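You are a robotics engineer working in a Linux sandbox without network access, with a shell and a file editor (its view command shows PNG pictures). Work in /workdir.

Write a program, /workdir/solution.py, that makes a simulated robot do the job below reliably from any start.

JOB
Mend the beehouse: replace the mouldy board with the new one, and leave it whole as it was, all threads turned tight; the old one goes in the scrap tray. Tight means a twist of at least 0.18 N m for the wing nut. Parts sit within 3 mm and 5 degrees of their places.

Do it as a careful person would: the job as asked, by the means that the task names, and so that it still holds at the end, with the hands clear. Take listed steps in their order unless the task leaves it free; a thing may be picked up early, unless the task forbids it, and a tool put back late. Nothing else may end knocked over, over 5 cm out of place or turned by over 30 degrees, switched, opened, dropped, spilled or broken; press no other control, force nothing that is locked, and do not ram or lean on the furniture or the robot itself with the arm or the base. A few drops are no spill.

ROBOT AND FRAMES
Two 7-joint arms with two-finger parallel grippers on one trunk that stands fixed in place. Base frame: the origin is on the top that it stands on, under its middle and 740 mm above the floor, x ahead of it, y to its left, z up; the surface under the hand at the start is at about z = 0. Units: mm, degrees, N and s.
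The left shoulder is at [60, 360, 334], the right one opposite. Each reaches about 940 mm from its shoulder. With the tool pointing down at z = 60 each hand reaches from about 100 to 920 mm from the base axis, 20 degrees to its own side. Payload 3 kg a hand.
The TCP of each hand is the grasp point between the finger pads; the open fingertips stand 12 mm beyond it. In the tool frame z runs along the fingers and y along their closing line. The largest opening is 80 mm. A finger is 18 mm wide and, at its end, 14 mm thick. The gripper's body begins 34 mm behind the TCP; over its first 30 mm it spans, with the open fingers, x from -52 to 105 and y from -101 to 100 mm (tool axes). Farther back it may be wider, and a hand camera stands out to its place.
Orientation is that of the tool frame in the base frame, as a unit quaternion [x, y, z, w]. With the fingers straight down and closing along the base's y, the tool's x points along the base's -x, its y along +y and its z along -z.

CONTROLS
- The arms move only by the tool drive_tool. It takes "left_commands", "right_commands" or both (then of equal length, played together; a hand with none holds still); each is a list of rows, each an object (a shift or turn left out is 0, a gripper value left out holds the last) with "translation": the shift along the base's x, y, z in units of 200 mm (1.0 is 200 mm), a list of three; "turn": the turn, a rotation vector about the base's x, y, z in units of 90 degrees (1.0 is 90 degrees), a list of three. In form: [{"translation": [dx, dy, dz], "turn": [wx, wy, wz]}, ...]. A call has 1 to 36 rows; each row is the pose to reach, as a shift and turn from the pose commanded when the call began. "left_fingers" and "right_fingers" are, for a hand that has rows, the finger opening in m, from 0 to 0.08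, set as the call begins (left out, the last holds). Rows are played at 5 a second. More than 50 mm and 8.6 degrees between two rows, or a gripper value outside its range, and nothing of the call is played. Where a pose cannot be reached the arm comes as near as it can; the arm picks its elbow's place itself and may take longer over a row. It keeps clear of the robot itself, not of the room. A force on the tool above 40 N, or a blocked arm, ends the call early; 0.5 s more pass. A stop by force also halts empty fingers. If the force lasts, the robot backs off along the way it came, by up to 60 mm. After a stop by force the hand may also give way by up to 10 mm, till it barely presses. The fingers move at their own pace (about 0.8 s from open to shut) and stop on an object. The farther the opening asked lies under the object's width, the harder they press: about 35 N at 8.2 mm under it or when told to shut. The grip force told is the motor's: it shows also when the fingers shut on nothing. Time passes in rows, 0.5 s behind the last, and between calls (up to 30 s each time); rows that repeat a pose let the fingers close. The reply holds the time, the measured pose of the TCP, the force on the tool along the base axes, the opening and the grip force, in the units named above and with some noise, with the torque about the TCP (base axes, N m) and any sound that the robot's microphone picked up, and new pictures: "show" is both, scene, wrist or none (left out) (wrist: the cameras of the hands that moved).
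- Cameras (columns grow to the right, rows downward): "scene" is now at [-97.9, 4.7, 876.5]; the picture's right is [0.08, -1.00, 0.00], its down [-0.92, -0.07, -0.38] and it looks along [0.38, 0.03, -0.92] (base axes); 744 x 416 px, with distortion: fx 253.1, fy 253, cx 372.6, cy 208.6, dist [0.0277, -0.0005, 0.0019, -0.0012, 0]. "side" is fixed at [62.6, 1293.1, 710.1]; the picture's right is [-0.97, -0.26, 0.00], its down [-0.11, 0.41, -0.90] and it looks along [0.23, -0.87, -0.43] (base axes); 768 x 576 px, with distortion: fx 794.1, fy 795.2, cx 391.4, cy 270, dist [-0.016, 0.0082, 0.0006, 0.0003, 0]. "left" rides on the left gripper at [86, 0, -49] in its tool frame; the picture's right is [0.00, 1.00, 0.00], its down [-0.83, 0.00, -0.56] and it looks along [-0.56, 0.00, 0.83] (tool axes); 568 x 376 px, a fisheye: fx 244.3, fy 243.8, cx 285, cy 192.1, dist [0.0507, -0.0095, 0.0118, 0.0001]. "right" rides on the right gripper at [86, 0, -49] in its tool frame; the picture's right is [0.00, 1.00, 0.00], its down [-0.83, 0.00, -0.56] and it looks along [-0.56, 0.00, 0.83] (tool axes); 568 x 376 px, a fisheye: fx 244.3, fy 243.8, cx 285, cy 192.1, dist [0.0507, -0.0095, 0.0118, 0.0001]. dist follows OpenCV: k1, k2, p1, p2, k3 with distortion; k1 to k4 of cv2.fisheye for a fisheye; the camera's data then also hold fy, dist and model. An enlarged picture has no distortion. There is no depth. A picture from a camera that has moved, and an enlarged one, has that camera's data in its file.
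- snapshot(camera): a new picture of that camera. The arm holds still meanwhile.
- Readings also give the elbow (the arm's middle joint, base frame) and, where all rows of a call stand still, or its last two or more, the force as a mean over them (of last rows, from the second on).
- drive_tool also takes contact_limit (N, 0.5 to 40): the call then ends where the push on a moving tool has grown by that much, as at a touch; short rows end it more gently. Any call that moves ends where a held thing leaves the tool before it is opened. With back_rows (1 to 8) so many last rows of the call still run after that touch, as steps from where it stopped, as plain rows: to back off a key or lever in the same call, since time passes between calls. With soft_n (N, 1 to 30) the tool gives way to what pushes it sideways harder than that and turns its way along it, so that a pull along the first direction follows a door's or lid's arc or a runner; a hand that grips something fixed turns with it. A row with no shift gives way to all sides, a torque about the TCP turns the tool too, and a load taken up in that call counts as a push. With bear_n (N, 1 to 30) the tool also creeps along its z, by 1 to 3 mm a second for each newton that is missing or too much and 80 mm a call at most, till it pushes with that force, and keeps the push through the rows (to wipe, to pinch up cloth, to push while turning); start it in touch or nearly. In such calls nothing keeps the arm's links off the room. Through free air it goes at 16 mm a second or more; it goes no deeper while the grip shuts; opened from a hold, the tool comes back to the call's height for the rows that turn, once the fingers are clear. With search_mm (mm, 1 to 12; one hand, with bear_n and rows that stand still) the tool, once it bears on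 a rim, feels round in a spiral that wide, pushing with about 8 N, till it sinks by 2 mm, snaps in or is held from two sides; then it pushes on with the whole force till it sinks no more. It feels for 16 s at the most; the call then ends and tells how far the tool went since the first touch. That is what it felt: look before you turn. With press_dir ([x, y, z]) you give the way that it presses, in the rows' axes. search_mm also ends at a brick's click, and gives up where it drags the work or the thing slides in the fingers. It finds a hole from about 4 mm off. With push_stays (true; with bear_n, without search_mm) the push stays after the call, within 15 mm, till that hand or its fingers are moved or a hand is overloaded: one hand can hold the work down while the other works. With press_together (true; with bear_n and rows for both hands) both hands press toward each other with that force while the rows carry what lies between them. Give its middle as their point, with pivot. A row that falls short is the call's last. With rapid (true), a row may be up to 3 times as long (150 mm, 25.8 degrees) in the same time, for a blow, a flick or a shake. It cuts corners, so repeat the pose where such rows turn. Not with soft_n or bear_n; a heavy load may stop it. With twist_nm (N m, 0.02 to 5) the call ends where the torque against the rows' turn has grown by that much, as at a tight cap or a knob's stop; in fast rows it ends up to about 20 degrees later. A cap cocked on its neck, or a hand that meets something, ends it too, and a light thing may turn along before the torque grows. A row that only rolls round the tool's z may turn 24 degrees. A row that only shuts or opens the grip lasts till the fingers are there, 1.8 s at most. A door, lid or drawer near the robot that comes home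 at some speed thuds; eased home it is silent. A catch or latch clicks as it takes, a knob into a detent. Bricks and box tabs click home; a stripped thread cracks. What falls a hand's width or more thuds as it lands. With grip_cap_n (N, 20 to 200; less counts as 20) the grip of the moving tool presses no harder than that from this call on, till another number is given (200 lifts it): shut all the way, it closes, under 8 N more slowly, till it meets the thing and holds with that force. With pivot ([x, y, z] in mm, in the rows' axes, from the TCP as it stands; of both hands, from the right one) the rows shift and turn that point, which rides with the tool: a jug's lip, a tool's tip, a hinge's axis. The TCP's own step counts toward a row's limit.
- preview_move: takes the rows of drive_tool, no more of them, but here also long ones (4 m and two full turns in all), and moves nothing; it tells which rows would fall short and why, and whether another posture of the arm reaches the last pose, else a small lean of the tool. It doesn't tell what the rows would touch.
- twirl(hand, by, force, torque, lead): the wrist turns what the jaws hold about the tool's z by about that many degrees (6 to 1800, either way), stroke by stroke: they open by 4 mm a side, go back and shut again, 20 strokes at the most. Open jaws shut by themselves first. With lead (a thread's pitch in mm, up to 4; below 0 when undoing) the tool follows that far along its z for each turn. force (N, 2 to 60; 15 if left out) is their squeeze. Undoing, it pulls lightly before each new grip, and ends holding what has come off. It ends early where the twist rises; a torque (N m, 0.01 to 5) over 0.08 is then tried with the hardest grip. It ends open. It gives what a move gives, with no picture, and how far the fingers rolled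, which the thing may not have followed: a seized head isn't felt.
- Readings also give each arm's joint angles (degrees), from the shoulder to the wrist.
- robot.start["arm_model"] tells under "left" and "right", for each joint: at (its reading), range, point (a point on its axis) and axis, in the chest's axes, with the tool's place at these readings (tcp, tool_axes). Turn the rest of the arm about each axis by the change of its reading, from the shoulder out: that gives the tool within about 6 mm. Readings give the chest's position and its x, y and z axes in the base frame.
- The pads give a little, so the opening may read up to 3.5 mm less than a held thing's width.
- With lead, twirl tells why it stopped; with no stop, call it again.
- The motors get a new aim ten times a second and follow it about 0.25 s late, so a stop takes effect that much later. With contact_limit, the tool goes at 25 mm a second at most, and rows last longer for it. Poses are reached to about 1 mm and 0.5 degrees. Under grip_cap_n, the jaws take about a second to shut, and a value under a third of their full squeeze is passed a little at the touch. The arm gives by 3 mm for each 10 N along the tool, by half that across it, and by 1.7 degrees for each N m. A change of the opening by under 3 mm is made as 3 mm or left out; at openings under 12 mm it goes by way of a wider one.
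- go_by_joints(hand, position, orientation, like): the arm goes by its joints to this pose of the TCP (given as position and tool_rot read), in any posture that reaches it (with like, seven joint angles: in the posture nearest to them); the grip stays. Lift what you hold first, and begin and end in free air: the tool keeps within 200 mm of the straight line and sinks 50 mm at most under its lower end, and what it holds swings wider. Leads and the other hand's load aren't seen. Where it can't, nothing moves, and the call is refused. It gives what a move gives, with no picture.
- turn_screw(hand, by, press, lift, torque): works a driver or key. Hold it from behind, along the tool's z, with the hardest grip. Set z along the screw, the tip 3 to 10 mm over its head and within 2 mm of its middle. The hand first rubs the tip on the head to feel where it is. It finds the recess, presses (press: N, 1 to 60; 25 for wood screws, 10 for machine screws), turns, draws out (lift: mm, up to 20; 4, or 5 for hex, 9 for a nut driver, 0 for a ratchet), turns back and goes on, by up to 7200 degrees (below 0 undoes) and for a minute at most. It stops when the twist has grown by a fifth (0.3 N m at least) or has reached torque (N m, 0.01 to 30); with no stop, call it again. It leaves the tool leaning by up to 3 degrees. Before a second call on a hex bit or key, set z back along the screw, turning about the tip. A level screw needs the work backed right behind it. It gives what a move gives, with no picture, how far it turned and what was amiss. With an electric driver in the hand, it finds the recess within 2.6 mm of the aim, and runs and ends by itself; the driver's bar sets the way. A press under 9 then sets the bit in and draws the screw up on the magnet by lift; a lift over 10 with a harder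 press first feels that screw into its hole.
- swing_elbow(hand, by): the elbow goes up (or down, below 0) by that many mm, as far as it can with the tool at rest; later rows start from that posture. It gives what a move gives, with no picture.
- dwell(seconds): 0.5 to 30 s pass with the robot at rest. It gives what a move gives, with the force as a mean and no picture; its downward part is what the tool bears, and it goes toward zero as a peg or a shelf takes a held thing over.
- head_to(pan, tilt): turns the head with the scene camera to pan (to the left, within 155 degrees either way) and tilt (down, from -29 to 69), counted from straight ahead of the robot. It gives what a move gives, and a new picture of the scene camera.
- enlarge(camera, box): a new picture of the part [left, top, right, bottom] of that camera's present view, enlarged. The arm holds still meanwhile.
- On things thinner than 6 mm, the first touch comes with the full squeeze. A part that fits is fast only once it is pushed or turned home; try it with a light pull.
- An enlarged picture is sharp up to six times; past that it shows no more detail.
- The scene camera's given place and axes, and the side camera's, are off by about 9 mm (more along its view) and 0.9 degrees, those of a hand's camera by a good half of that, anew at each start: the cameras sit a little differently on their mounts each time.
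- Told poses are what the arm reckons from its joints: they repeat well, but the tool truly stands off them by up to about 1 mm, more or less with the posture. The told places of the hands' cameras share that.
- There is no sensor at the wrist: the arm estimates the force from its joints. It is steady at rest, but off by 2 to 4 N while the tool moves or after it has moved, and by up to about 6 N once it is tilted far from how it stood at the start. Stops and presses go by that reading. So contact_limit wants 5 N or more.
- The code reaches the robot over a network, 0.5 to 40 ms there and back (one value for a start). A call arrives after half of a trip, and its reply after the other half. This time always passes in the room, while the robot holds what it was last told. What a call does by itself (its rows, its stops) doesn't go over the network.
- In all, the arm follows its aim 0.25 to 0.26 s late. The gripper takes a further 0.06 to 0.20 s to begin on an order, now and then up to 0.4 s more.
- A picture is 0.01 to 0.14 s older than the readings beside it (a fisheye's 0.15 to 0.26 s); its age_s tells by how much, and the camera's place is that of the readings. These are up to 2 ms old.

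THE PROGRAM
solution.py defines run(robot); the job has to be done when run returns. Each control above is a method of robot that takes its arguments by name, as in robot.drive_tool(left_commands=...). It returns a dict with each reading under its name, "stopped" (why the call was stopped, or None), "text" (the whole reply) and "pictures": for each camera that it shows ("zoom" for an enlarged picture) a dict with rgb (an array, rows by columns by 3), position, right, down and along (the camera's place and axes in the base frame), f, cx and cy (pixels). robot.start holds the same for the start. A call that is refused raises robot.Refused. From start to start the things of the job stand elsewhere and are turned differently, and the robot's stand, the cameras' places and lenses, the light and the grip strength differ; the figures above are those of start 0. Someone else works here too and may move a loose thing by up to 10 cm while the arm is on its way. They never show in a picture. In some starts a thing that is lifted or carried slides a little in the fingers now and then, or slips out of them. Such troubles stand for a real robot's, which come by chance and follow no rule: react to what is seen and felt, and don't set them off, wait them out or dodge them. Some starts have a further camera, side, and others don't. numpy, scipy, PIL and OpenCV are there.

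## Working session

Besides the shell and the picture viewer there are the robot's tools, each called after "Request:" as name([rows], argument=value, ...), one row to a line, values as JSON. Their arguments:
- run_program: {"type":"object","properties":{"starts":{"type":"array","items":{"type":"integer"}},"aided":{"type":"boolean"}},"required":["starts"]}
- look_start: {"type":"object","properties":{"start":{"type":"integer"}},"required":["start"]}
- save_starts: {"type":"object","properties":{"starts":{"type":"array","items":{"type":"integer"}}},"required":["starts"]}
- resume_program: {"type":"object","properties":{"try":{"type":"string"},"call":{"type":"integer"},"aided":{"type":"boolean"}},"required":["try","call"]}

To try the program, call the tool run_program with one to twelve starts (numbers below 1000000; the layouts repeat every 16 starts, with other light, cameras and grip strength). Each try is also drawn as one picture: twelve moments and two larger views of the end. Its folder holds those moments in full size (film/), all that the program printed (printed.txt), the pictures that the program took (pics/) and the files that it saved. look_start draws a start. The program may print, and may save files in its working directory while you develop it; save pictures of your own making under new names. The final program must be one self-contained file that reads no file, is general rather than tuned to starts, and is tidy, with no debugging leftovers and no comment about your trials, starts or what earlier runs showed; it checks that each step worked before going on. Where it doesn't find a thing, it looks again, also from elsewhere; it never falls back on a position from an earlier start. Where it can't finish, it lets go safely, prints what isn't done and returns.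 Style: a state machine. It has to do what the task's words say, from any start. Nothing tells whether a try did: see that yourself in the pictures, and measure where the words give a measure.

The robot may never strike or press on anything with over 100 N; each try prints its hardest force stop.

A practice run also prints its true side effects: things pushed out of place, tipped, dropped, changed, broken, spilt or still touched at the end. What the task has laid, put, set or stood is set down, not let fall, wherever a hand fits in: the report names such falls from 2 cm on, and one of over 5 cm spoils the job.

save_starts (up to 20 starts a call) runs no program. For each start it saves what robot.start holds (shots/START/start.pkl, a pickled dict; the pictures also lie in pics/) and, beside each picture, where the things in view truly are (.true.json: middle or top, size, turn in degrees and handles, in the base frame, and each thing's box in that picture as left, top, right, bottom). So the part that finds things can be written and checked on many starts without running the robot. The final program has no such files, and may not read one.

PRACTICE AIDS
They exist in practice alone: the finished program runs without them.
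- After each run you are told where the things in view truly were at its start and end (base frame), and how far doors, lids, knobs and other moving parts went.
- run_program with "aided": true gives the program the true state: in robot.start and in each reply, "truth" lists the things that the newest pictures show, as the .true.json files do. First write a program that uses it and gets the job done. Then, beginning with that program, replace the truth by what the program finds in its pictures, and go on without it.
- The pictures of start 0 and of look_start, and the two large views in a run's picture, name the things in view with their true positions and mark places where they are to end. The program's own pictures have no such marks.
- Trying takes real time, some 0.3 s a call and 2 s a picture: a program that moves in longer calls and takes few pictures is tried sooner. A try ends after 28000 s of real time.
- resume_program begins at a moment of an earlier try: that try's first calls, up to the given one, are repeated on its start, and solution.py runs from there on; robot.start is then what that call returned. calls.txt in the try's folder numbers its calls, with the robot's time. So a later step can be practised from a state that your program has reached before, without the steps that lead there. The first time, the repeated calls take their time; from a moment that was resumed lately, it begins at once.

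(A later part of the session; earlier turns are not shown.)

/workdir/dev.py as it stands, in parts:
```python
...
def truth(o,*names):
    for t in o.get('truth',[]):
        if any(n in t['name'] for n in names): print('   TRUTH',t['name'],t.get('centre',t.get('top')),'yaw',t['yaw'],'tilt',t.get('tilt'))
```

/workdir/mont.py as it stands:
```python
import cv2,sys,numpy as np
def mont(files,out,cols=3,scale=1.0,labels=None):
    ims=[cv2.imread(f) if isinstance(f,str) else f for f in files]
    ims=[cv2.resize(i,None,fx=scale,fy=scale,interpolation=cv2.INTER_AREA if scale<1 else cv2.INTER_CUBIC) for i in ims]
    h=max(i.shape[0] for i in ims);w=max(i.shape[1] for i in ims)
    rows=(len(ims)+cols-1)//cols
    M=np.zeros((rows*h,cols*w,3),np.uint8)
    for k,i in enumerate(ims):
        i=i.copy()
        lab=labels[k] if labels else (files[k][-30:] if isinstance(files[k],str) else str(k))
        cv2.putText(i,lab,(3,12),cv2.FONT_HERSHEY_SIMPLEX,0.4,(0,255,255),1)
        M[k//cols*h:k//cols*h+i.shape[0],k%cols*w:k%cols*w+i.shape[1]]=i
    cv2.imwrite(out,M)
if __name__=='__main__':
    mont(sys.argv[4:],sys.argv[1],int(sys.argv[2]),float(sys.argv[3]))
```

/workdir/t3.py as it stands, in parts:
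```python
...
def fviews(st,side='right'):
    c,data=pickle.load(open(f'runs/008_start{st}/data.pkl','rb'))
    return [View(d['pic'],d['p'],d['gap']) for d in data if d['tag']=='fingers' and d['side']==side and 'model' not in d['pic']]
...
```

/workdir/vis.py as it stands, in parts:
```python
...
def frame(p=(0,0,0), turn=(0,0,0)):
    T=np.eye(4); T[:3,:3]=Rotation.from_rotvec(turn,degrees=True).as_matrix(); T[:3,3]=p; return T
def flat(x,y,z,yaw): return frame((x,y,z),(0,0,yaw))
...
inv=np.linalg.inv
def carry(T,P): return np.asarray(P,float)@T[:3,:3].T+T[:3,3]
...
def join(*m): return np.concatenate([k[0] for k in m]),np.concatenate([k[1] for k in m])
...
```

```bash
cd /workdir && ls shots/0/pics && python3 - <<'E'
import cv2,glob
from mont import mont
fs=[glob.glob(f'shots/{i}/pics/*scene.png')[0] for i in range(16)]
mont([cv2.imread(f)[20:340,130:620] for f in fs],'v/a.png',4,1.0,[str(i) for i in range(16)])
fs=[f'runs/008_start{s}/pics/005_right.png' for s in (4,5,9,11,13,14)]
mont(fs,'v/b.png',3,1.0)
E
cat shots/0/pics/000_scene.true.json | python3 -c "import json,sys; [print(t) for t in json.load(sys.stdin)]" | cut -c1-400
```

```text
000_left.json
000_left.png
000_left.true.json
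000_right.json
000_right.png
000_right.true.json
000_scene.json
000_scene.png
000_scene.true.json
000_side.json
000_side.png
000_side.true.json
time_s
things
```

View /workdir/v/a.png

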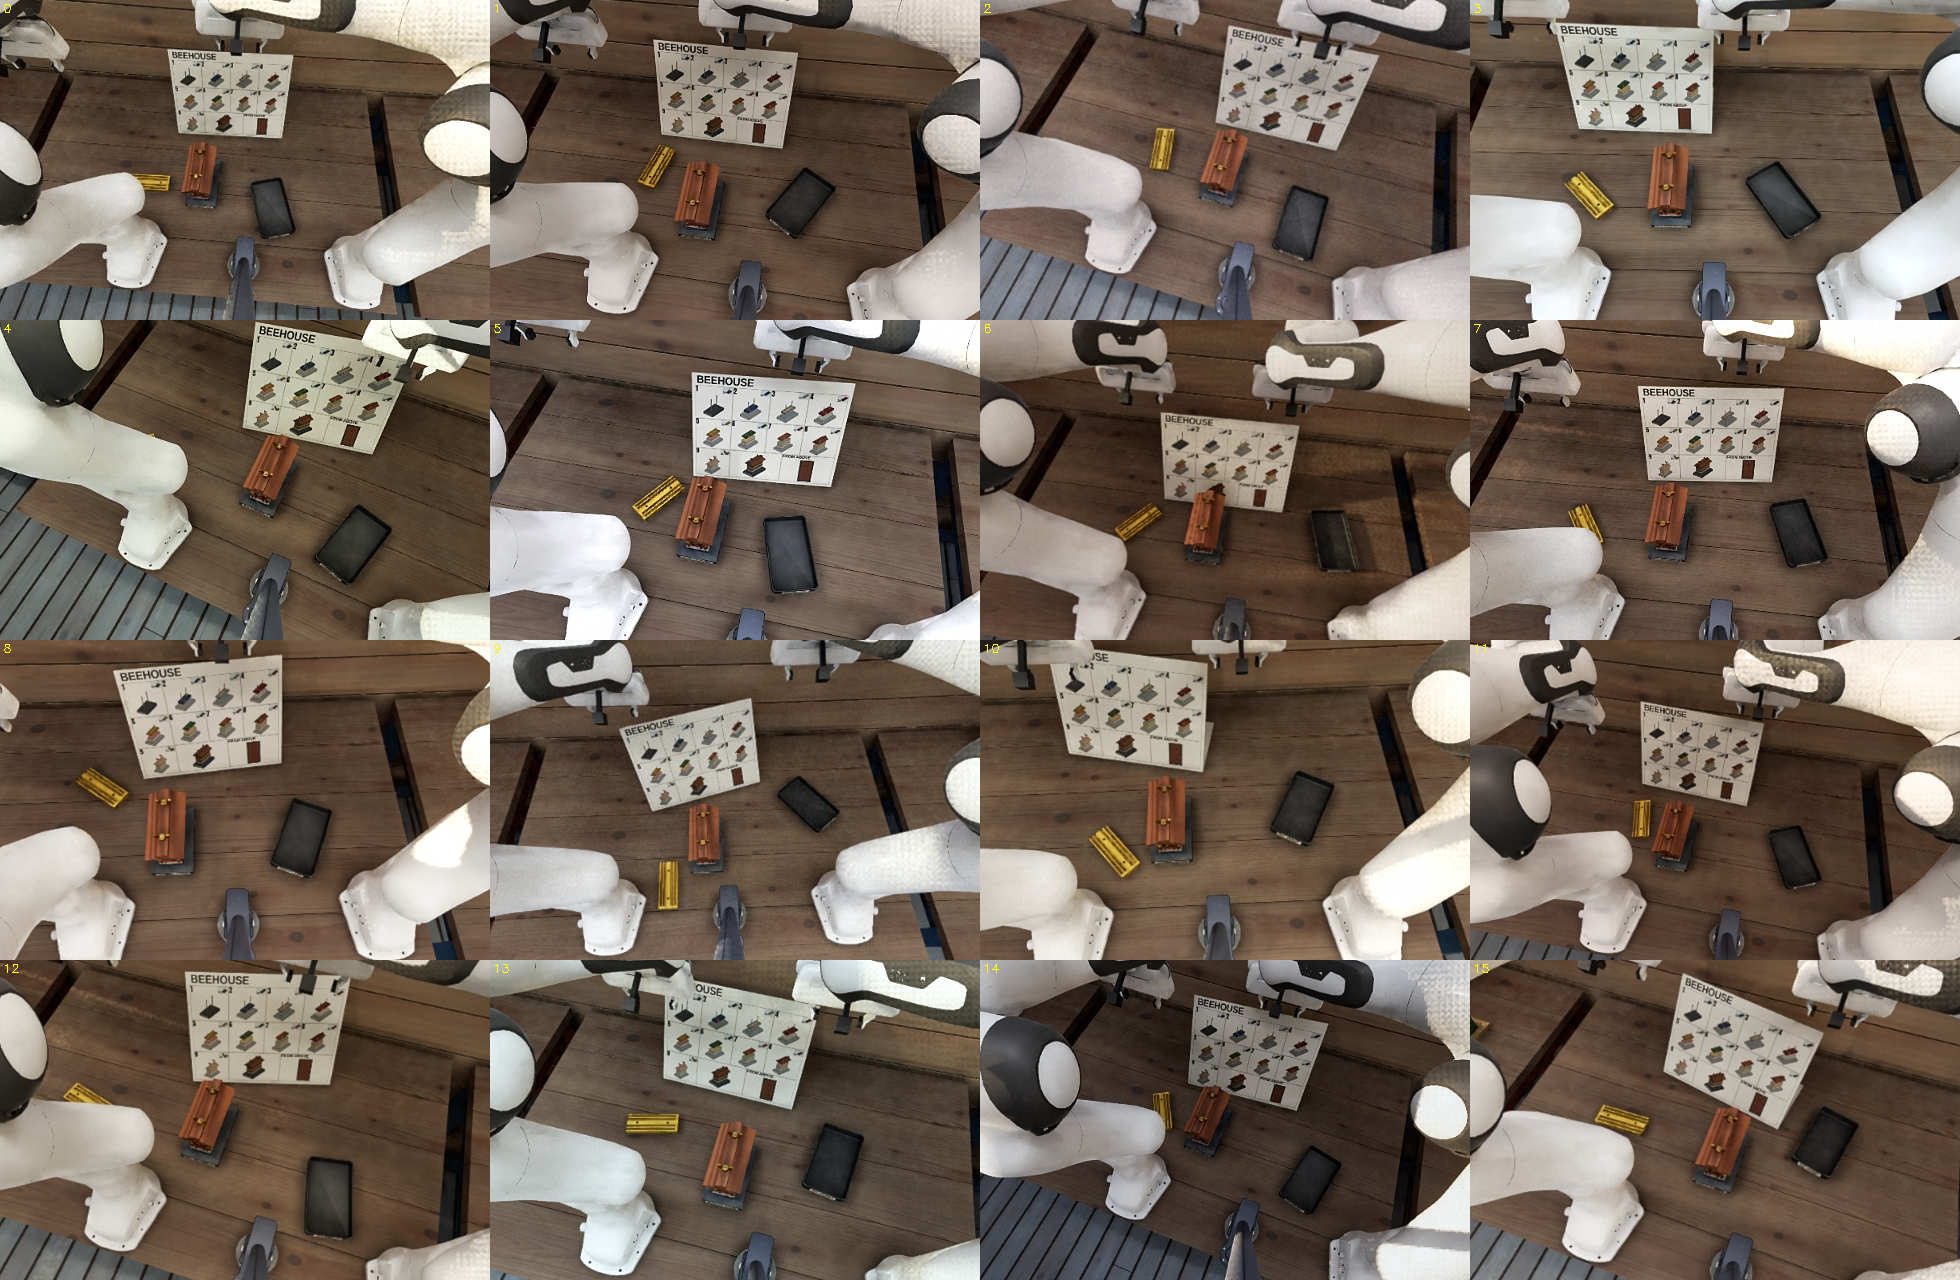

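View /workdir/v/b.png

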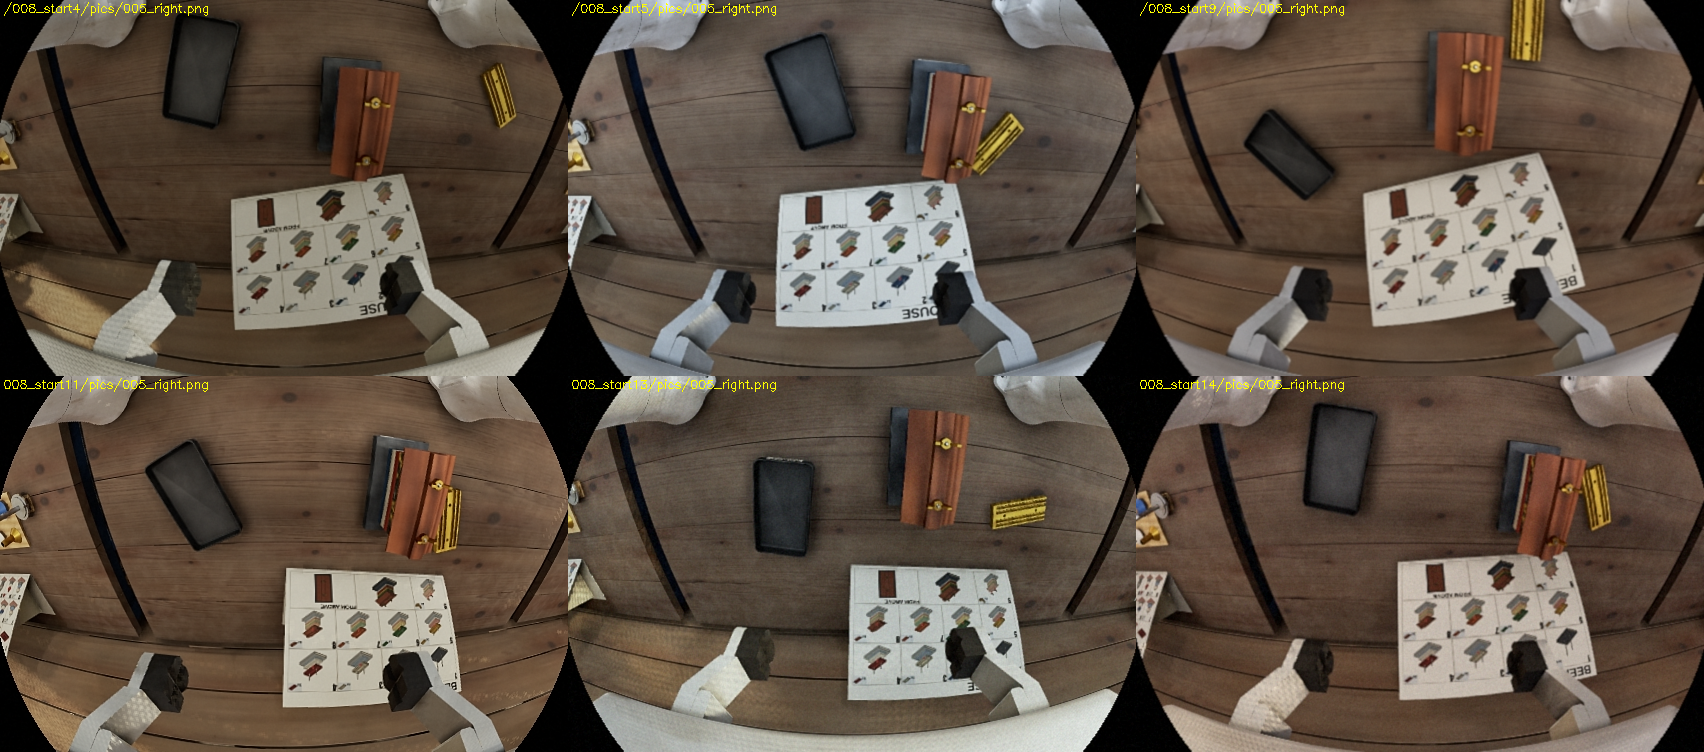

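```bash
cd /workdir && python3 - <<'E'
import json
for t in json.load(open('shots/6/pics/000_scene.true.json'))['things']: print(t)
E
cat > dev.py.new <<'E'
E
rm dev.py.new; sed -n 1,40p runs/008_start5/calls.txt | cut -c1-200
```

```text
{'name': 'blue nest board', 'centre': [285.0, 120.0, 30.0], 'size': [58.0, 150.0, 16.0], 'yaw': -90.0, 'tilt': 0, 'foot_top_z': [22.0, 38.0], 'box': [344, 250, 363, 256]}
{'name': 'white nest board', 'centre': [285.0, 120.0, 46.0], 'size': [58.0, 150.0, 16.0], 'yaw': -90.0, 'tilt': 0, 'foot_top_z': [38.0, 54.0], 'box': [343, 248, 363, 254]}
{'name': 'red nest board', 'centre': [285.0, 120.0, 62.0], 'size': [58.0, 150.0, 16.0], 'yaw': -90.0, 'tilt': 0, 'foot_top_z': [54.0, 70.0], 'box': [342, 248, 362, 252]}
{'name': 'new board', 'centre': [298.0, 359.0, 8.0], 'size': [58.0, 150.0, 16.0], 'yaw': 52.0, 'tilt': 0, 'foot_top_z': [0.0, 16.0], 'box': [265, 203, 312, 242]}
{'name': 'green nest board', 'centre': [285.0, 120.0, 94.0], 'size': [58.0, 150.0, 16.0], 'yaw': -90.0, 'tilt': 0, 'foot_top_z': [86.0, 102.0]}
{'name': 'orange nest board', 'centre': [285.0, 120.0, 110.0], 'size': [58.0, 150.0, 16.0], 'yaw': -90.0, 'tilt': 0, 'foot_top_z': [102.0, 118.0]}
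{'name': 'nest roof', 'centre': [285.0, 120.0, 133.0], 'size': [92.0, 176.0, 30.0], 'yaw': -90.0, 'tilt': 0, 'foot_top_z': [118.0, 148.0], 'box': [334, 190, 375, 249]}
{'name': 'wing nut', 'centre': [240.0, 120.0, 158.0], 'size': [36.0, 15.0, 20.0], 'yaw': -90.0, 'tilt': 0, 'foot_top_z': [148.0, 168.0], 'box': [346, 225, 358, 231]}
{'name': 'wing nut', 'centre': [330.0, 120.0, 158.0], 'size': [36.0, 15.0, 20.0], 'yaw': -90.0, 'tilt': 0, 'foot_top_z': [148.0, 168.0], 'box': [351, 197, 364, 204]}
{'name': 'mouldy board', 'centre': [285.0, 120.0, 78.0], 'size': [58.0, 150.0, 16.0], 'yaw': -90.0, 'tilt': 0, 'foot_top_z': [70.0, 86.0], 'box': [342, 246, 361, 250]}
{'name': 'scrap tray', 'top': [329.0, -289.0, 4.0], 'size': [110.0, 200.0], 'yaw': -81.0}
{'name': 'leaflet', 'centre': [504.0, 89.0, 133.0], 'size': [420.0, 193.0, 265.0], 'yaw': -89.0, 'tilt': 0, 'foot_top_z': [0.0, 265.0], 'box': [311, 112, 449, 213]}
1 2.5 s drive_tool
2 2.5 s enlarge
3 5.3 s drive_tool
4 5.3 s snapshot
5 5.3 s enlarge
6 7.7 s drive_tool
7 7.7 s snapshot
8 7.7 s enlarge
9 7.8 s enlarge
10 7.8 s enlarge
11 10.0 s drive_tool
12 10.0 s enlarge
13 12.1 s drive_tool
14 12.2 s enlarge
15 15.3 s drive_tool
16 15.3 s snapshot
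17 15.4 s enlarge
18 18.1 s drive_tool
19 18.1 s snapshot
20 18.2 s enlarge
21 20.9 s drive_tool
22 21.0 s snapshot
23 21.0 s enlarge
24 23.8 s drive_tool
25 23.8 s snapshot
26 23.8 s enlarge
27 27.4 s drive_tool
28 27.4 s snapshot
29 27.4 s enlarge
```

```bash
cd /workdir && python3 - <<'E'
import pickle
s=pickle.load(open('shots/0/start.pkl','rb'))
print(s.keys())
for k,v in s['arm_model'].items():
    print(k)
    if isinstance(v,dict):
        for a,b in v.items():
            if isinstance(b,list) and isinstance(b[0],dict):
                for j in b: print('  ',j)
            else: print('  ',a,b)
    else: print(v)
for i in range(16):
    s=pickle.load(open(f'shots/{i}/start.pkl','rb')); print(i,s['left_position'],s['right_position'],s['left_tool_rot'],s['right_tool_rot'],list(s['pictures']),s['head pan, tilt'] if 'head pan, tilt' in s else '')
E
```

```text
dict_keys(['stopped', 'text', 't', 'left_position', 'left_tool_rot', 'left_contact_force', 'left_torque', 'left_finger_gap', 'left_grip_force', 'left_joint angles', 'left_elbow', 'right_position', 'right_tool_rot', 'right_contact_force', 'right_torque', 'right_finger_gap', 'right_grip_force', 'right_joint angles', 'right_elbow', 'chest position', 'chest axes', 'head pan, tilt', 'pictures', 'arm_model'])
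left
   at [-25.86, -31.26, -2.32, 139.31, -1.21, 71.97, -27.53]
   range [[-164.0, 164.0], [-99.0, 99.0], [-164.0, 164.0], [6.0, 174.0], [-164.0, 164.0], [-33.0, 179.0], [-209.0, 119.0]]
   point [[60.0, 360.0, 0.0], [60.0, 360.0, 0.0], [-87.6, 288.5, 270.1], [-25.6, 322.2, 312.9], [320.2, 503.9, 272.3], [320.2, 503.9, 272.3], [398.3, 544.4, 165.3]]
   axis [[0.0, 0.0, -1.0], [-0.4361, 0.8999, 0.0], [0.467, 0.2264, -0.8548], [-0.4669, 0.8841, -0.021], [-0.8437, -0.4382, 0.31], [-0.4612, 0.8873, -0.001], [0.0, 0.0011, 1.0]]
   slides [False, False, False, False, False, False, False]
   tcp [398.3, 544.2, 65.3]
   tool_axes [[-1.0, 0.0012, 0.0], [0.0012, 1.0, -0.0011], [0.0, -0.0011, -1.0]]
right
   at [39.35, 4.87, 5.09, 98.73, -0.44, 76.45, 44.51]
   range [[-164.0, 164.0], [-99.0, 99.0], [-164.0, 164.0], [6.0, 174.0], [-164.0, 164.0], [-33.0, 179.0], [-209.0, 119.0]]
   point [[60.0, -360.0, 0.0], [60.0, -360.0, 0.0], [80.8, -343.0, 314.9], [139.4, -285.4, 307.9], [419.8, -10.5, 297.9], [419.8, -10.5, 297.9], [482.5, 51.2, 190.9]]
   axis [[0.0, 0.0, 1.0], [-0.6341, 0.7733, 0.0], [0.0657, 0.0539, 0.9964], [-0.7, 0.7141, 0.0075], [0.693, 0.6817, -0.2348], [-0.7013, 0.7129, 0.0002], [-0.0004, -0.0002, -1.0]]
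   slides [False, False, False, False, False, False, False]
   tcp [482.4, 51.2, 90.9]
   tool_axes [[-1.0, -0.0004, 0.0004], [-0.0004, 1.0, -0.0002], [-0.0004, -0.0002, -1.0]]
0 [398.2, 544.1, 399.3] [482.4, 51.1, 424.8] [0.001, 1.0, -0.001, 0.0] [0.0, 1.0, 0.0, 0.0] ['scene', 'right', 'left', 'side'] [4.3, 67.6]
1 [459.0, 490.5, 363.5] [515.1, 78.1, 395.7] [0.0, 1.0, 0.0, 0.0] [0.0, 1.0, 0.0, 0.0] ['scene', 'right', 'left', 'side'] [7.8, 63.9]
2 [479.5, 346.9, 347.0] [484.3, -33.4, 386.4] [0.0, 1.0, 0.0, 0.001] [0.0, 1.0, 0.0, 0.0] ['scene', 'right', 'left', 'side'] [16.2, 68.0]
3 [517.1, 409.7, 368.3] [557.5, -52.1, 318.4] [0.001, 1.0, 0.0, 0.0] [0.0, 1.0, 0.001, 0.001] ['scene', 'right', 'left', 'side'] [1.9, 65.2]
4 [489.3, 490.0, 419.4] [528.5, -71.3, 320.5] [0.0, 1.0, 0.0, 0.0] [0.0, 1.0, 0.0, 0.0] ['scene', 'right', 'left', 'side'] [25.4, 69.9]
5 [473.3, 514.5, 417.2] [566.7, 1.1, 364.0] [-0.001, 1.0, 0.0, 0.001] [0.0, 1.0, 0.0, 0.0] ['scene', 'right', 'left', 'side'] [11.1, 63.0]
6 [542.5, 338.2, 327.6] [555.4, -70.3, 335.3] [0.0, 1.0, 0.0, 0.0] [0.0, 1.0, 0.0, 0.001] ['scene', 'right', 'left', 'side'] [9.1, 60.6]
7 [458.2, 469.2, 337.9] [635.3, 1.8, 335.8] [0.002, 1.0, 0.001, 0.0] [0.0, 1.0, 0.0, 0.0] ['scene', 'right', 'left', 'side'] [5.3, 61.2]
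8 [358.4, 486.1, 352.3] [485.2, 10.5, 407.7] [0.0, 1.0, 0.0, 0.0] [0.0, 1.0, 0.0, 0.0] ['scene', 'right', 'left', 'side'] [-2.3, 67.4]
9 [508.3, 288.7, 339.9] [527.9, -220.4, 424.6] [-0.002, 1.0, 0.0, 0.0] [0.0, 1.0, 0.0, 0.0] ['scene', 'right', 'left', 'side'] [-2.0, 66.5]
10 [479.5, 316.6, 372.7] [563.0, -68.6, 316.3] [0.0, 1.0, 0.0, 0.0] [0.0, 1.0, 0.0, 0.0] ['scene', 'right', 'left', 'side'] [-3.0, 66.5]
11 [436.5, 510.2, 343.7] [578.4, 17.8, 355.6] [0.0, 1.0, 0.0, 0.0] [-0.001, 1.0, 0.001, 0.0] ['scene', 'right', 'left', 'side'] [11.0, 62.5]
12 [440.2, 512.0, 376.2] [483.0, 48.8, 403.7] [0.0, 1.0, 0.0, 0.0] [0.001, 1.0, 0.0, 0.0] ['scene', 'right', 'left', 'side'] [16.8, 66.8]
13 [493.2, 368.2, 322.7] [482.8, -47.6, 377.1] [0.0, 1.0, 0.0, 0.0] [0.0, 1.0, 0.0, 0.0] ['scene', 'right', 'left', 'side'] [14.8, 64.3]
14 [428.0, 459.6, 349.1] [550.6, 101.4, 331.8] [0.0, 1.0, 0.0, 0.0] [0.0, 1.0, 0.0, 0.0] ['scene', 'right', 'left', 'side'] [21.5, 68.1]
15 [447.5, 418.1, 415.4] [537.8, -35.2, 358.7] [0.0, 1.0, 0.0, 0.0] [0.0, 1.0, 0.0, 0.0] ['scene', 'right', 'left', 'side'] [19.5, 63.7]
```

```bash
cd /workdir
cat > core.py <<'E'
from vis import *
import pickle, time
np.set_printoptions(precision=2,suppress=True,linewidth=200)
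LOG=open('log.txt','w',buffering=1)
def log(*a): print(*a,file=LOG)
DOWN=frame(turn=(0,180,0))
def wrap(a,period=360): return (a+period/2)%period-period/2
def heading(T): return np.degrees(np.arctan2(-T[0,1],T[1,1]))
def hand(x,y,z,yaw,lean=0): return flat(x,y,z,yaw)@DOWN@frame(turn=(0,lean,0))
def shifted(T,x=0,y=0,z=0): return frame((x,y,z))@T
def rotvec(M): return Rotation.from_matrix(M[:3,:3]).as_rotvec(degrees=True)
KEYS=('t:','left_','right_','chest','head')
class Arm:
    def __init__(s,robot,side):
        s.robot=robot; s.side=side; s.sign=1 if side=='left' else -1
        s.shoulder=np.array([60,360*s.sign]); s.read(robot.start); s.aim=s.pose.copy(); s.data=[]; s.truth={}
    def read(s,o):
        g=lambda k:np.array(o[f'{s.side}_{k}'],float)
        s.pose=frame(g('position'),Rotation.from_quat(g('tool_rot')).as_rotvec(degrees=True))
        s.gap=float(g('finger_gap')); s.force=g('contact_force'); s.torque=g('torque'); s.q=g('joint angles'); s.stopped=o['stopped']; s.o=o
    def wound(s,T):
        d=T[:2,3]-s.shoulder; b=np.degrees(np.arctan2(d[1],d[0]))-45*s.sign
        return b+wrap(heading(T)-b)
    def path(s,A,B,pace,turn):
        yaw=s.wound(B)-s.wound(A); rest=rotvec(inv(A)@frame(turn=(0,0,-yaw))@B); d=B[:3,3]-A[:3,3]
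        roll=np.linalg.norm(d)<2 and np.linalg.norm(rest)<.3 and A[2,2]<-.9999
        n=int(max(1,np.ceil(np.linalg.norm(d)/pace),np.ceil(np.hypot(yaw,np.linalg.norm(rest))/turn)))
        out=[]
        for t in np.arange(1,n+1)/n:
            T=frame(turn=(0,0,yaw*t))@A@frame(turn=rest*t); T[:3,3]=A[:3,3]+t*d; out.append(T)
        return out
    def move(s,*poses,pace=45,turn=8,wait=0,settle=0,gap=None,tag='',**kw):
        rows=[s.aim]*wait; last=s.aim
        for P in poses: rows+=s.path(last,P,pace,turn); last=P
        return s.play(rows+[last]*settle,gap,tag,**kw)
    def play(s,rows,gap=None,tag='',**kw):
        if gap is not None: kw[s.side+'_fingers']=gap/1000
        for k in range(0,len(rows),36):
            part=rows[k:k+36]
            cmd=[{'translation':list((T[:3,3]-s.aim[:3,3])/200),'turn':list(rotvec(T@inv(s.aim))/90)} for T in part]
            o=s.robot.drive_tool(**{s.side+'_commands':cmd},**kw); s.read(o)
            s.aim=s.pose.copy() if s.stopped else part[-1]
            log(tag,o['t'],s.side[0],s.pose[:3,3],round(heading(s.pose),1),'err',s.pose[:3,3]-part[-1][:3,3],rotvec(s.pose@inv(part[-1])),'F',s.force,'T',s.torque,'gap',s.gap,o[s.side+'_grip_force'],'j7',s.q[6],'|',s.stopped,' / '.join(l for l in o['text'].split('\n') if not l.startswith(KEYS) and 'joints allow' not in l))
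            if s.stopped: return False
        return True
    def shot(s,tag,box=None):
        o=s.robot.snapshot(camera=s.side) if box is None else s.robot.enlarge(camera=s.side,box=box)
        p=list(o['pictures'].values())[0]
        s.data.append(dict(tag=tag,side=s.side,pic=p,p=s.pose[:3,3].copy(),pose=s.pose.copy(),gap=s.gap,truth=o.get('truth')))
        for t in o.get('truth') or []:
            s.truth[t['name']]=t
        log('   SHOT',tag,[(t['name'],t.get('centre',t.get('top')),t['yaw'],t.get('tilt')) for t in o.get('truth') or [] if t['name'].split()[0] not in('blue','white','leaflet')])
        return o
E
cat > solution.py <<'E'
import sys; sys.path.insert(0,'/workdir')
from core import *
def rectdist(p,c,yaw,hx,hy):
    q=np.abs(carry(inv(flat(c[0],c[1],0,yaw)),np.c_[p,0*p[:,0]])[:,:2])-[hx,hy]
    return np.linalg.norm(np.maximum(q,0),axis=1)
def run(robot):
    L=Arm(robot,'left'); A=Arm(robot,'right')
    try: go(robot,L,A)
    finally:
        pickle.dump(L.data+A.data,open('data.pkl','wb')); print('\n'*40)
def go(robot,L,A):
    tr={t['name']:t for t in robot.start['truth']}
    c=np.array(tr['nest roof']['centre'][:2])
    obs=[(c,0,120,110),(tr['scrap tray']['top'],tr['scrap tray']['yaw'],60,105),(tr['leaflet']['centre'],tr['leaflet']['yaw'],210+40,97+40)]
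    def spot(hx,hy):
        best=None
        g=np.stack(np.meshgrid(np.linspace(-hx,hx,9),np.linspace(-hy,hy,9)),-1).reshape(-1,2)
        for x in range(180,640,10):
            for y in range(-420,100,10):
                p=np.array([x,y])
                if not 320<np.hypot(x-60,y+360)<700: continue
                if min(rectdist(p+g,*o).min() for o in obs)<12: continue
                d=np.linalg.norm(p-c)
                if best is None or d<best[0]: best=(d,p)
        obs.append((best[1],0,hx,min(hy,48))); log('spot',best); return best[1]
    spots={'roof':spot(88,50),'orange':spot(75,58),'green':spot(75,58),0:spot(22,45),1:spot(22,45)}
    L.move(hand(300,700,400,0))
    A.move(hand(330,-200,330,0,20),settle=2); A.shot('fingers',[90,230,480,376])
    A.move(hand(260,0,400,0),settle=2); A.shot('survey')
    def carry_to(T,z,**kw):
        a=A.aim.copy(); a[2,3]=max(z,a[2,3]); b=T.copy(); b[2,3]=max(z,T[2,3])
        return A.move(a,b,T,**kw)
    def touch(T,tag,lim=6):
        A.move(T,pace=3,contact_limit=lim,tag=tag)
    for k,dx in enumerate((-45,45)):
        x,y=c[0]+dx,c[1]
        carry_to(hand(x,y,200,0),220,gap=50,settle=3); A.shot('nut')
        z=163
        A.move(hand(x,y,z,0),pace=15,settle=2)
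        for n in range(18):
            A.play([A.aim]*4+A.path(A.aim,hand(x,y,z+.5,180),45,23)+([hand(x,y,z+3,180)]*2 if n>8 else []),gap=0,tag=f'undo{n}')
            z+=.5
            if n>8 and A.pose[2,3]>z+1.9: break
            A.play([hand(x,y,z,180)]*3+A.path(hand(x,y,z,180),hand(x,y,z,0),45,23),gap=46,tag='back')
        A.move(hand(x,y,200,180),pace=10,settle=2); A.shot('nutheld')
        s=spots[k]
        carry_to(hand(*s,22,180),200); touch(hand(*s,11,180),'set nut'); A.move(shifted(A.aim,z=40),wait=3,gap=50,settle=3); A.shot('nutdown')
    def pick(T,z,tag,gap=80):
        carry_to(shifted(T,z=45),z,gap=gap,settle=3); A.shot('pre '+tag)
        A.move(T,pace=12,settle=1); A.move(wait=6,gap=0,tag='grip'); A.shot('grip '+tag)
    def put(T,z,tag):
        carry_to(shifted(T,z=8),z); touch(shifted(T,z=-4),'set '+tag); A.move(shifted(A.aim,z=45),wait=4,gap=80,settle=3); A.shot('down '+tag)
    def up(tag):
        T=A.aim.copy(); T[2,3]=190; A.move(T,pace=8,settle=2,tag='lift'); A.shot('held '+tag)
    pick(hand(*c,150,0),220,'roof'); A.move(hand(*c,205,0),pace=8,settle=2,tag='lift'); A.shot('held roof'); put(hand(*spots['roof'],32,0),205,'roof')
    for name,z in(('orange',116),('green',100)):
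        carry_to(hand(c[0]+12.7,c[1]-50,200,0),200,settle=3); A.shot('house')
        pick(hand(c[0]+12.7,c[1],z,0),200,name); up(name); put(hand(spots[name][0]+12.7,spots[name][1],14,0),190,name)
    carry_to(hand(c[0]+12.7,c[1]-50,200,0),200,settle=3); A.shot('house')
    pick(hand(c[0]+12.7,c[1],84,0),200,'mouldy'); up('mouldy')
    t=tr['scrap tray']; yaw=wrap(t['yaw']+90,180); T=flat(*t['top'][:2],0,yaw)@hand(12.7,0,18,0)
    carry_to(shifted(T,z=100),190,settle=3); A.shot('overtray')
    carry_to(shifted(T,z=8),0); touch(shifted(T,z=-4),'set tray'); A.move(shifted(A.aim,z=60),wait=4,gap=70,settle=3); A.shot('down tray')
    def thread(z,tag,off=12.7,hi=184):
        carry_to(hand(c[0]+off,c[1]-70,hi,0),hi+6,settle=3); A.shot('beside '+tag)
        A.move(hand(c[0]+off,c[1],hi,0),settle=3); A.shot('over '+tag)
        A.move(hand(c[0]+off,c[1],z-4,0),pace=5,contact_limit=8,tag='thread '+tag)
        A.move(shifted(A.aim,z=200-z),wait=4,gap=80,settle=3,pace=15); A.shot('on '+tag)
    t=tr['new board']; T=flat(*t['centre'][:2],0,t['yaw']+90)@hand(12.7,0,14,0)
    pick(T,230,'new'); up('new'); thread(84,'new')
    for name,z in(('green',100),('orange',116)):
        pick(hand(spots[name][0]+12.7,spots[name][1],14,0),200,name); up(name); thread(z,name)
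    pick(hand(*spots['roof'],32,0),200,'roof'); thread(150,'roof',0,202)
    for k,dx in enumerate((-45,45)):
        x,y=c[0]+dx,c[1]
        pick(hand(*spots[k],15,180),220,'nut',50)
        carry_to(hand(x,y,182,180),200,settle=3); A.shot('over nut')
        A.move(hand(x,y,164,180),pace=1.5,contact_limit=5,tag='nut on')
        z=A.pose[2,3]-1
        for n in range(18):
            ok=A.play([A.aim]*4+A.path(A.aim,hand(x,y,z-.5,0),45,23 if n<10 else 8),gap=0,tag=f'do{n}',twist_nm=.22)
            z-=.5
            if not ok: break
            A.play([hand(x,y,z,0)]*3+A.path(hand(x,y,z,0),hand(x,y,z,180),45,23),gap=46,tag='back')
        A.move(wait=5,tag='hold')
        A.move(shifted(A.aim,z=40),wait=3,gap=50,settle=3); A.shot('nut done')
E
```

```text
(no output)
```

Request:
run_program(starts=[1,2,5,13], aided=true)

```text
start 1: the program ran to its end; ended at 424 s after 201 calls; force stops 2, the hardest at 50 N; side effects: none; picture: runs/009_start1/film.png
truly, at the start (base frame, mm): blue nest board middle [235.0, 170.0, 30.0], turned -90.0 degrees; white nest board middle [235.0, 170.0, 46.0], turned -90.0 degrees; red nest board middle [235.0, 170.0, 62.0], turned -90.0 degrees; new board middle [359.0, 345.0, 8.0], turned 76.0 degrees; green nest board middle [235.0, 170.0, 94.0], turned -90.0 degrees; orange nest board middle [235.0, 170.0, 110.0], turned -90.0 degrees; nest roof middle [235.0, 170.0, 133.0], turned -90.0 degrees; wing nut middle [190.0, 170.0, 158.0], turned -90.0 degrees; wing nut middle [280.0, 170.0, 158.0], turned -90.0 degrees; mouldy board middle [235.0, 170.0, 78.0], turned -90.0 degrees; scrap tray top [295.0, -125.0, 4.0], turned -122.0 degrees; leaflet middle [583.0, 154.0, 133.0], turned -90.0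 degrees
truly, at the end (base frame, mm): blue nest board middle [235.0, 180.0, 30.0], turned -90.0 degrees; white nest board middle [234.0, 180.0, 46.0], turned -90.0 degrees; red nest board middle [234.0, 180.0, 62.0], turned -90.0 degrees; new board middle [237.0, 143.0, 51.0], turned -90.0 degrees; green nest board middle [234.0, 179.0, 94.0], turned -90.0 degrees; orange nest board middle [233.0, 83.0, 8.0], turned -86.0 degrees; nest roof middle [231.0, 140.0, 139.0], turned 90.0 degrees; wing nut middle [202.0, 76.0, 23.0], turned -121.0 degrees; wing nut middle [287.0, 87.0, 23.0], turned 14.0 degrees; mouldy board middle [234.0, 180.0, 78.0], turned -90.0 degrees; scrap tray top [295.0, -128.0, 4.0], turned -123.0 degrees; slate foot middle [235.0, 180.0, 81.0], turned -90.0 degrees; leaflet middle [583.0, 154.0, 133.0], turned -90.0 degrees; scrap tray middle [295.0, -128.0, 14.0], turned -123.0 degrees

start 2: the program crashed; ended at 0 s after 0 calls; force stops 0; side effects: none; picture: runs/009_start2/film.png
truly, at the start (base frame, mm): blue nest board middle [285.0, 120.0, 30.0], turned -90.0 degrees; white nest board middle [285.0, 120.0, 46.0], turned -90.0 degrees; red nest board middle [285.0, 120.0, 62.0], turned -90.0 degrees; new board middle [319.0, 343.0, 8.0], turned -78.0 degrees; green nest board middle [285.0, 120.0, 94.0], turned -90.0 degrees; orange nest board middle [285.0, 120.0, 110.0], turned -90.0 degrees; nest roof middle [285.0, 120.0, 133.0], turned -90.0 degrees; wing nut middle [240.0, 120.0, 158.0], turned -90.0 degrees; wing nut middle [330.0, 120.0, 158.0], turned -90.0 degrees; mouldy board middle [285.0, 120.0, 78.0], turned -90.0 degrees; scrap tray top [204.0, -145.0, 4.0], turned -94.0 degrees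; leaflet middle [577.0, 0.0, 133.0], turned -88.0 degrees; slate foot middle [285.0, 120.0, 81.0], turned -90.0 degrees
truly, at the end (base frame, mm): blue nest board middle [285.0, 120.0, 30.0], turned -90.0 degrees; white nest board middle [285.0, 120.0, 46.0], turned -90.0 degrees; red nest board middle [285.0, 120.0, 62.0], turned -90.0 degrees; new board middle [319.0, 343.0, 8.0], turned -78.0 degrees; green nest board middle [285.0, 120.0, 94.0], turned -90.0 degrees; orange nest board middle [285.0, 120.0, 110.0], turned -90.0 degrees; nest roof middle [285.0, 120.0, 133.0], turned -90.0 degrees; wing nut middle [240.0, 120.0, 158.0], turned -90.0 degrees; wing nut middle [330.0, 120.0, 158.0], turned -90.0 degrees; mouldy board middle [285.0, 120.0, 78.0], turned -90.0 degrees; scrap tray top [204.0, -145.0, 4.0], turned -94.0 degrees; leaflet middle [577.0, 0.0, 133.0], turned -88.0 degrees; slate foot middle [285.0, 120.0, 81.0], turned -90.0 degrees









































Traceback (most recent call last):
  File "solution.py", line 8, in run
    try: go(robot,L,A)
         ~~^^^^^^^^^^^
  File "solution.py", line 26, in go
    spots={'roof':spot(88,50),'orange':spot(75,58),'green':spot(75,58),0:spot(22,45),1:spot(22,45)}
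                                                           ~~~~^^^^^^^
  File "solution.py", line 25, in spot
    obs.append((best[1],0,hx,min(hy,48))); log('spot',best); return best[1]
                ~~~~^^^
TypeError: 'NoneType' object is not subscriptable

start 5: the program ran to its end; ended at 456 s after 211 calls; force stops 3, the hardest at 45 N; side effects: none; picture: runs/009_start5/film.png
truly, at the start (base frame, mm): blue nest board middle [285.0, 170.0, 30.0], turned -90.0 degrees; white nest board middle [285.0, 170.0, 46.0], turned -90.0 degrees; red nest board middle [285.0, 170.0, 62.0], turned -90.0 degrees; new board middle [354.0, 325.0, 8.0], turned 56.0 degrees; green nest board middle [285.0, 170.0, 94.0], turned -90.0 degrees; orange nest board middle [285.0, 170.0, 110.0], turned -90.0 degrees; nest roof middle [285.0, 170.0, 133.0], turned -90.0 degrees; wing nut middle [240.0, 170.0, 158.0], turned -90.0 degrees; wing nut middle [330.0, 170.0, 158.0], turned -90.0 degrees; mouldy board middle [285.0, 170.0, 78.0], turned -90.0 degrees; scrap tray top [257.0, -72.0, 4.0], turned -75.0 degrees; leaflet middle [570.0, 48.0, 133.0], turned -84.0 degrees
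truly, at the end (base frame, mm): blue nest board middle [277.0, 160.0, 30.0], turned -79.0 degrees; white nest board middle [277.0, 160.0, 46.0], turned -79.0 degrees; red nest board middle [277.0, 160.0, 62.0], turned -79.0 degrees; new board middle [277.0, 161.0, 110.0], turned -79.0 degrees; green nest board middle [277.0, 160.0, 94.0], turned -79.0 degrees; orange nest board middle [276.0, 160.0, 126.0], turned -81.0 degrees; nest roof middle [278.0, 160.0, 149.0], turned -81.0 degrees; wing nut middle [232.0, 154.0, 174.0], turned 60.0 degrees; wing nut middle [322.0, 173.0, 174.0], turned 112.0 degrees; mouldy board middle [277.0, 160.0, 78.0], turned -79.0 degrees; scrap tray top [257.0, -72.0, 4.0], turned -75.0 degrees; slate foot middle [277.0, 160.0, 81.0], turned -79.0 degrees; leaflet middle [570.0, 48.0, 133.0], turned -84.0 degrees; scrap tray middle [257.0, -72.0, 14.0], turned -75.0 degrees

start 13: the program crashed; ended at 0 s after 0 calls; force stops 0; side effects: none; picture: runs/009_start13/film.png
truly, at the start (base frame, mm): blue nest board middle [235.0, 120.0, 30.0], turned -90.0 degrees; white nest board middle [235.0, 120.0, 46.0], turned -90.0 degrees; red nest board middle [235.0, 120.0, 62.0], turned -90.0 degrees; new board middle [331.0, 385.0, 8.0], turned -166.0 degrees; green nest board middle [235.0, 120.0, 94.0], turned -90.0 degrees; orange nest board middle [235.0, 120.0, 110.0], turned -90.0 degrees; nest roof middle [235.0, 120.0, 133.0], turned -90.0 degrees; wing nut middle [190.0, 120.0, 158.0], turned -90.0 degrees; wing nut middle [280.0, 120.0, 158.0], turned -90.0 degrees; mouldy board middle [235.0, 120.0, 78.0], turned -90.0 degrees; scrap tray top [339.0, -151.0, 4.0], turned -99.0 degrees; leaflet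 middle [589.0, 198.0, 133.0], turned -92.0 degrees; scrap tray middle [339.0, -151.0, 14.0], turned -99.0 degrees
truly, at the end (base frame, mm): blue nest board middle [235.0, 120.0, 30.0], turned -90.0 degrees; white nest board middle [235.0, 120.0, 46.0], turned -90.0 degrees; red nest board middle [235.0, 120.0, 62.0], turned -90.0 degrees; new board middle [331.0, 385.0, 8.0], turned -166.0 degrees; green nest board middle [235.0, 120.0, 94.0], turned -90.0 degrees; orange nest board middle [235.0, 120.0, 110.0], turned -90.0 degrees; nest roof middle [235.0, 120.0, 133.0], turned -90.0 degrees; wing nut middle [190.0, 120.0, 158.0], turned -90.0 degrees; wing nut middle [280.0, 120.0, 158.0], turned -90.0 degrees; mouldy board middle [235.0, 120.0, 78.0], turned -90.0 degrees; scrap tray top [339.0, -151.0, 4.0], turned -99.0 degrees; leaflet middle [589.0, 198.0, 133.0], turned -92.0 degrees; scrap tray middle [339.0, -151.0, 14.0], turned -99.0 degrees









































Traceback (most recent call last):
  File "solution.py", line 8, in run
    try: go(robot,L,A)
         ~~^^^^^^^^^^^
  File "solution.py", line 14, in go
    obs=[(c,0,120,110),(tr['scrap tray']['top'],tr['scrap tray']['yaw'],60,105),(tr['leaflet']['centre'],tr['leaflet']['yaw'],210+40,97+40)]
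                        ~~~~~~~~~~~~~~~~^^^^^^^
KeyError: 'top'
```

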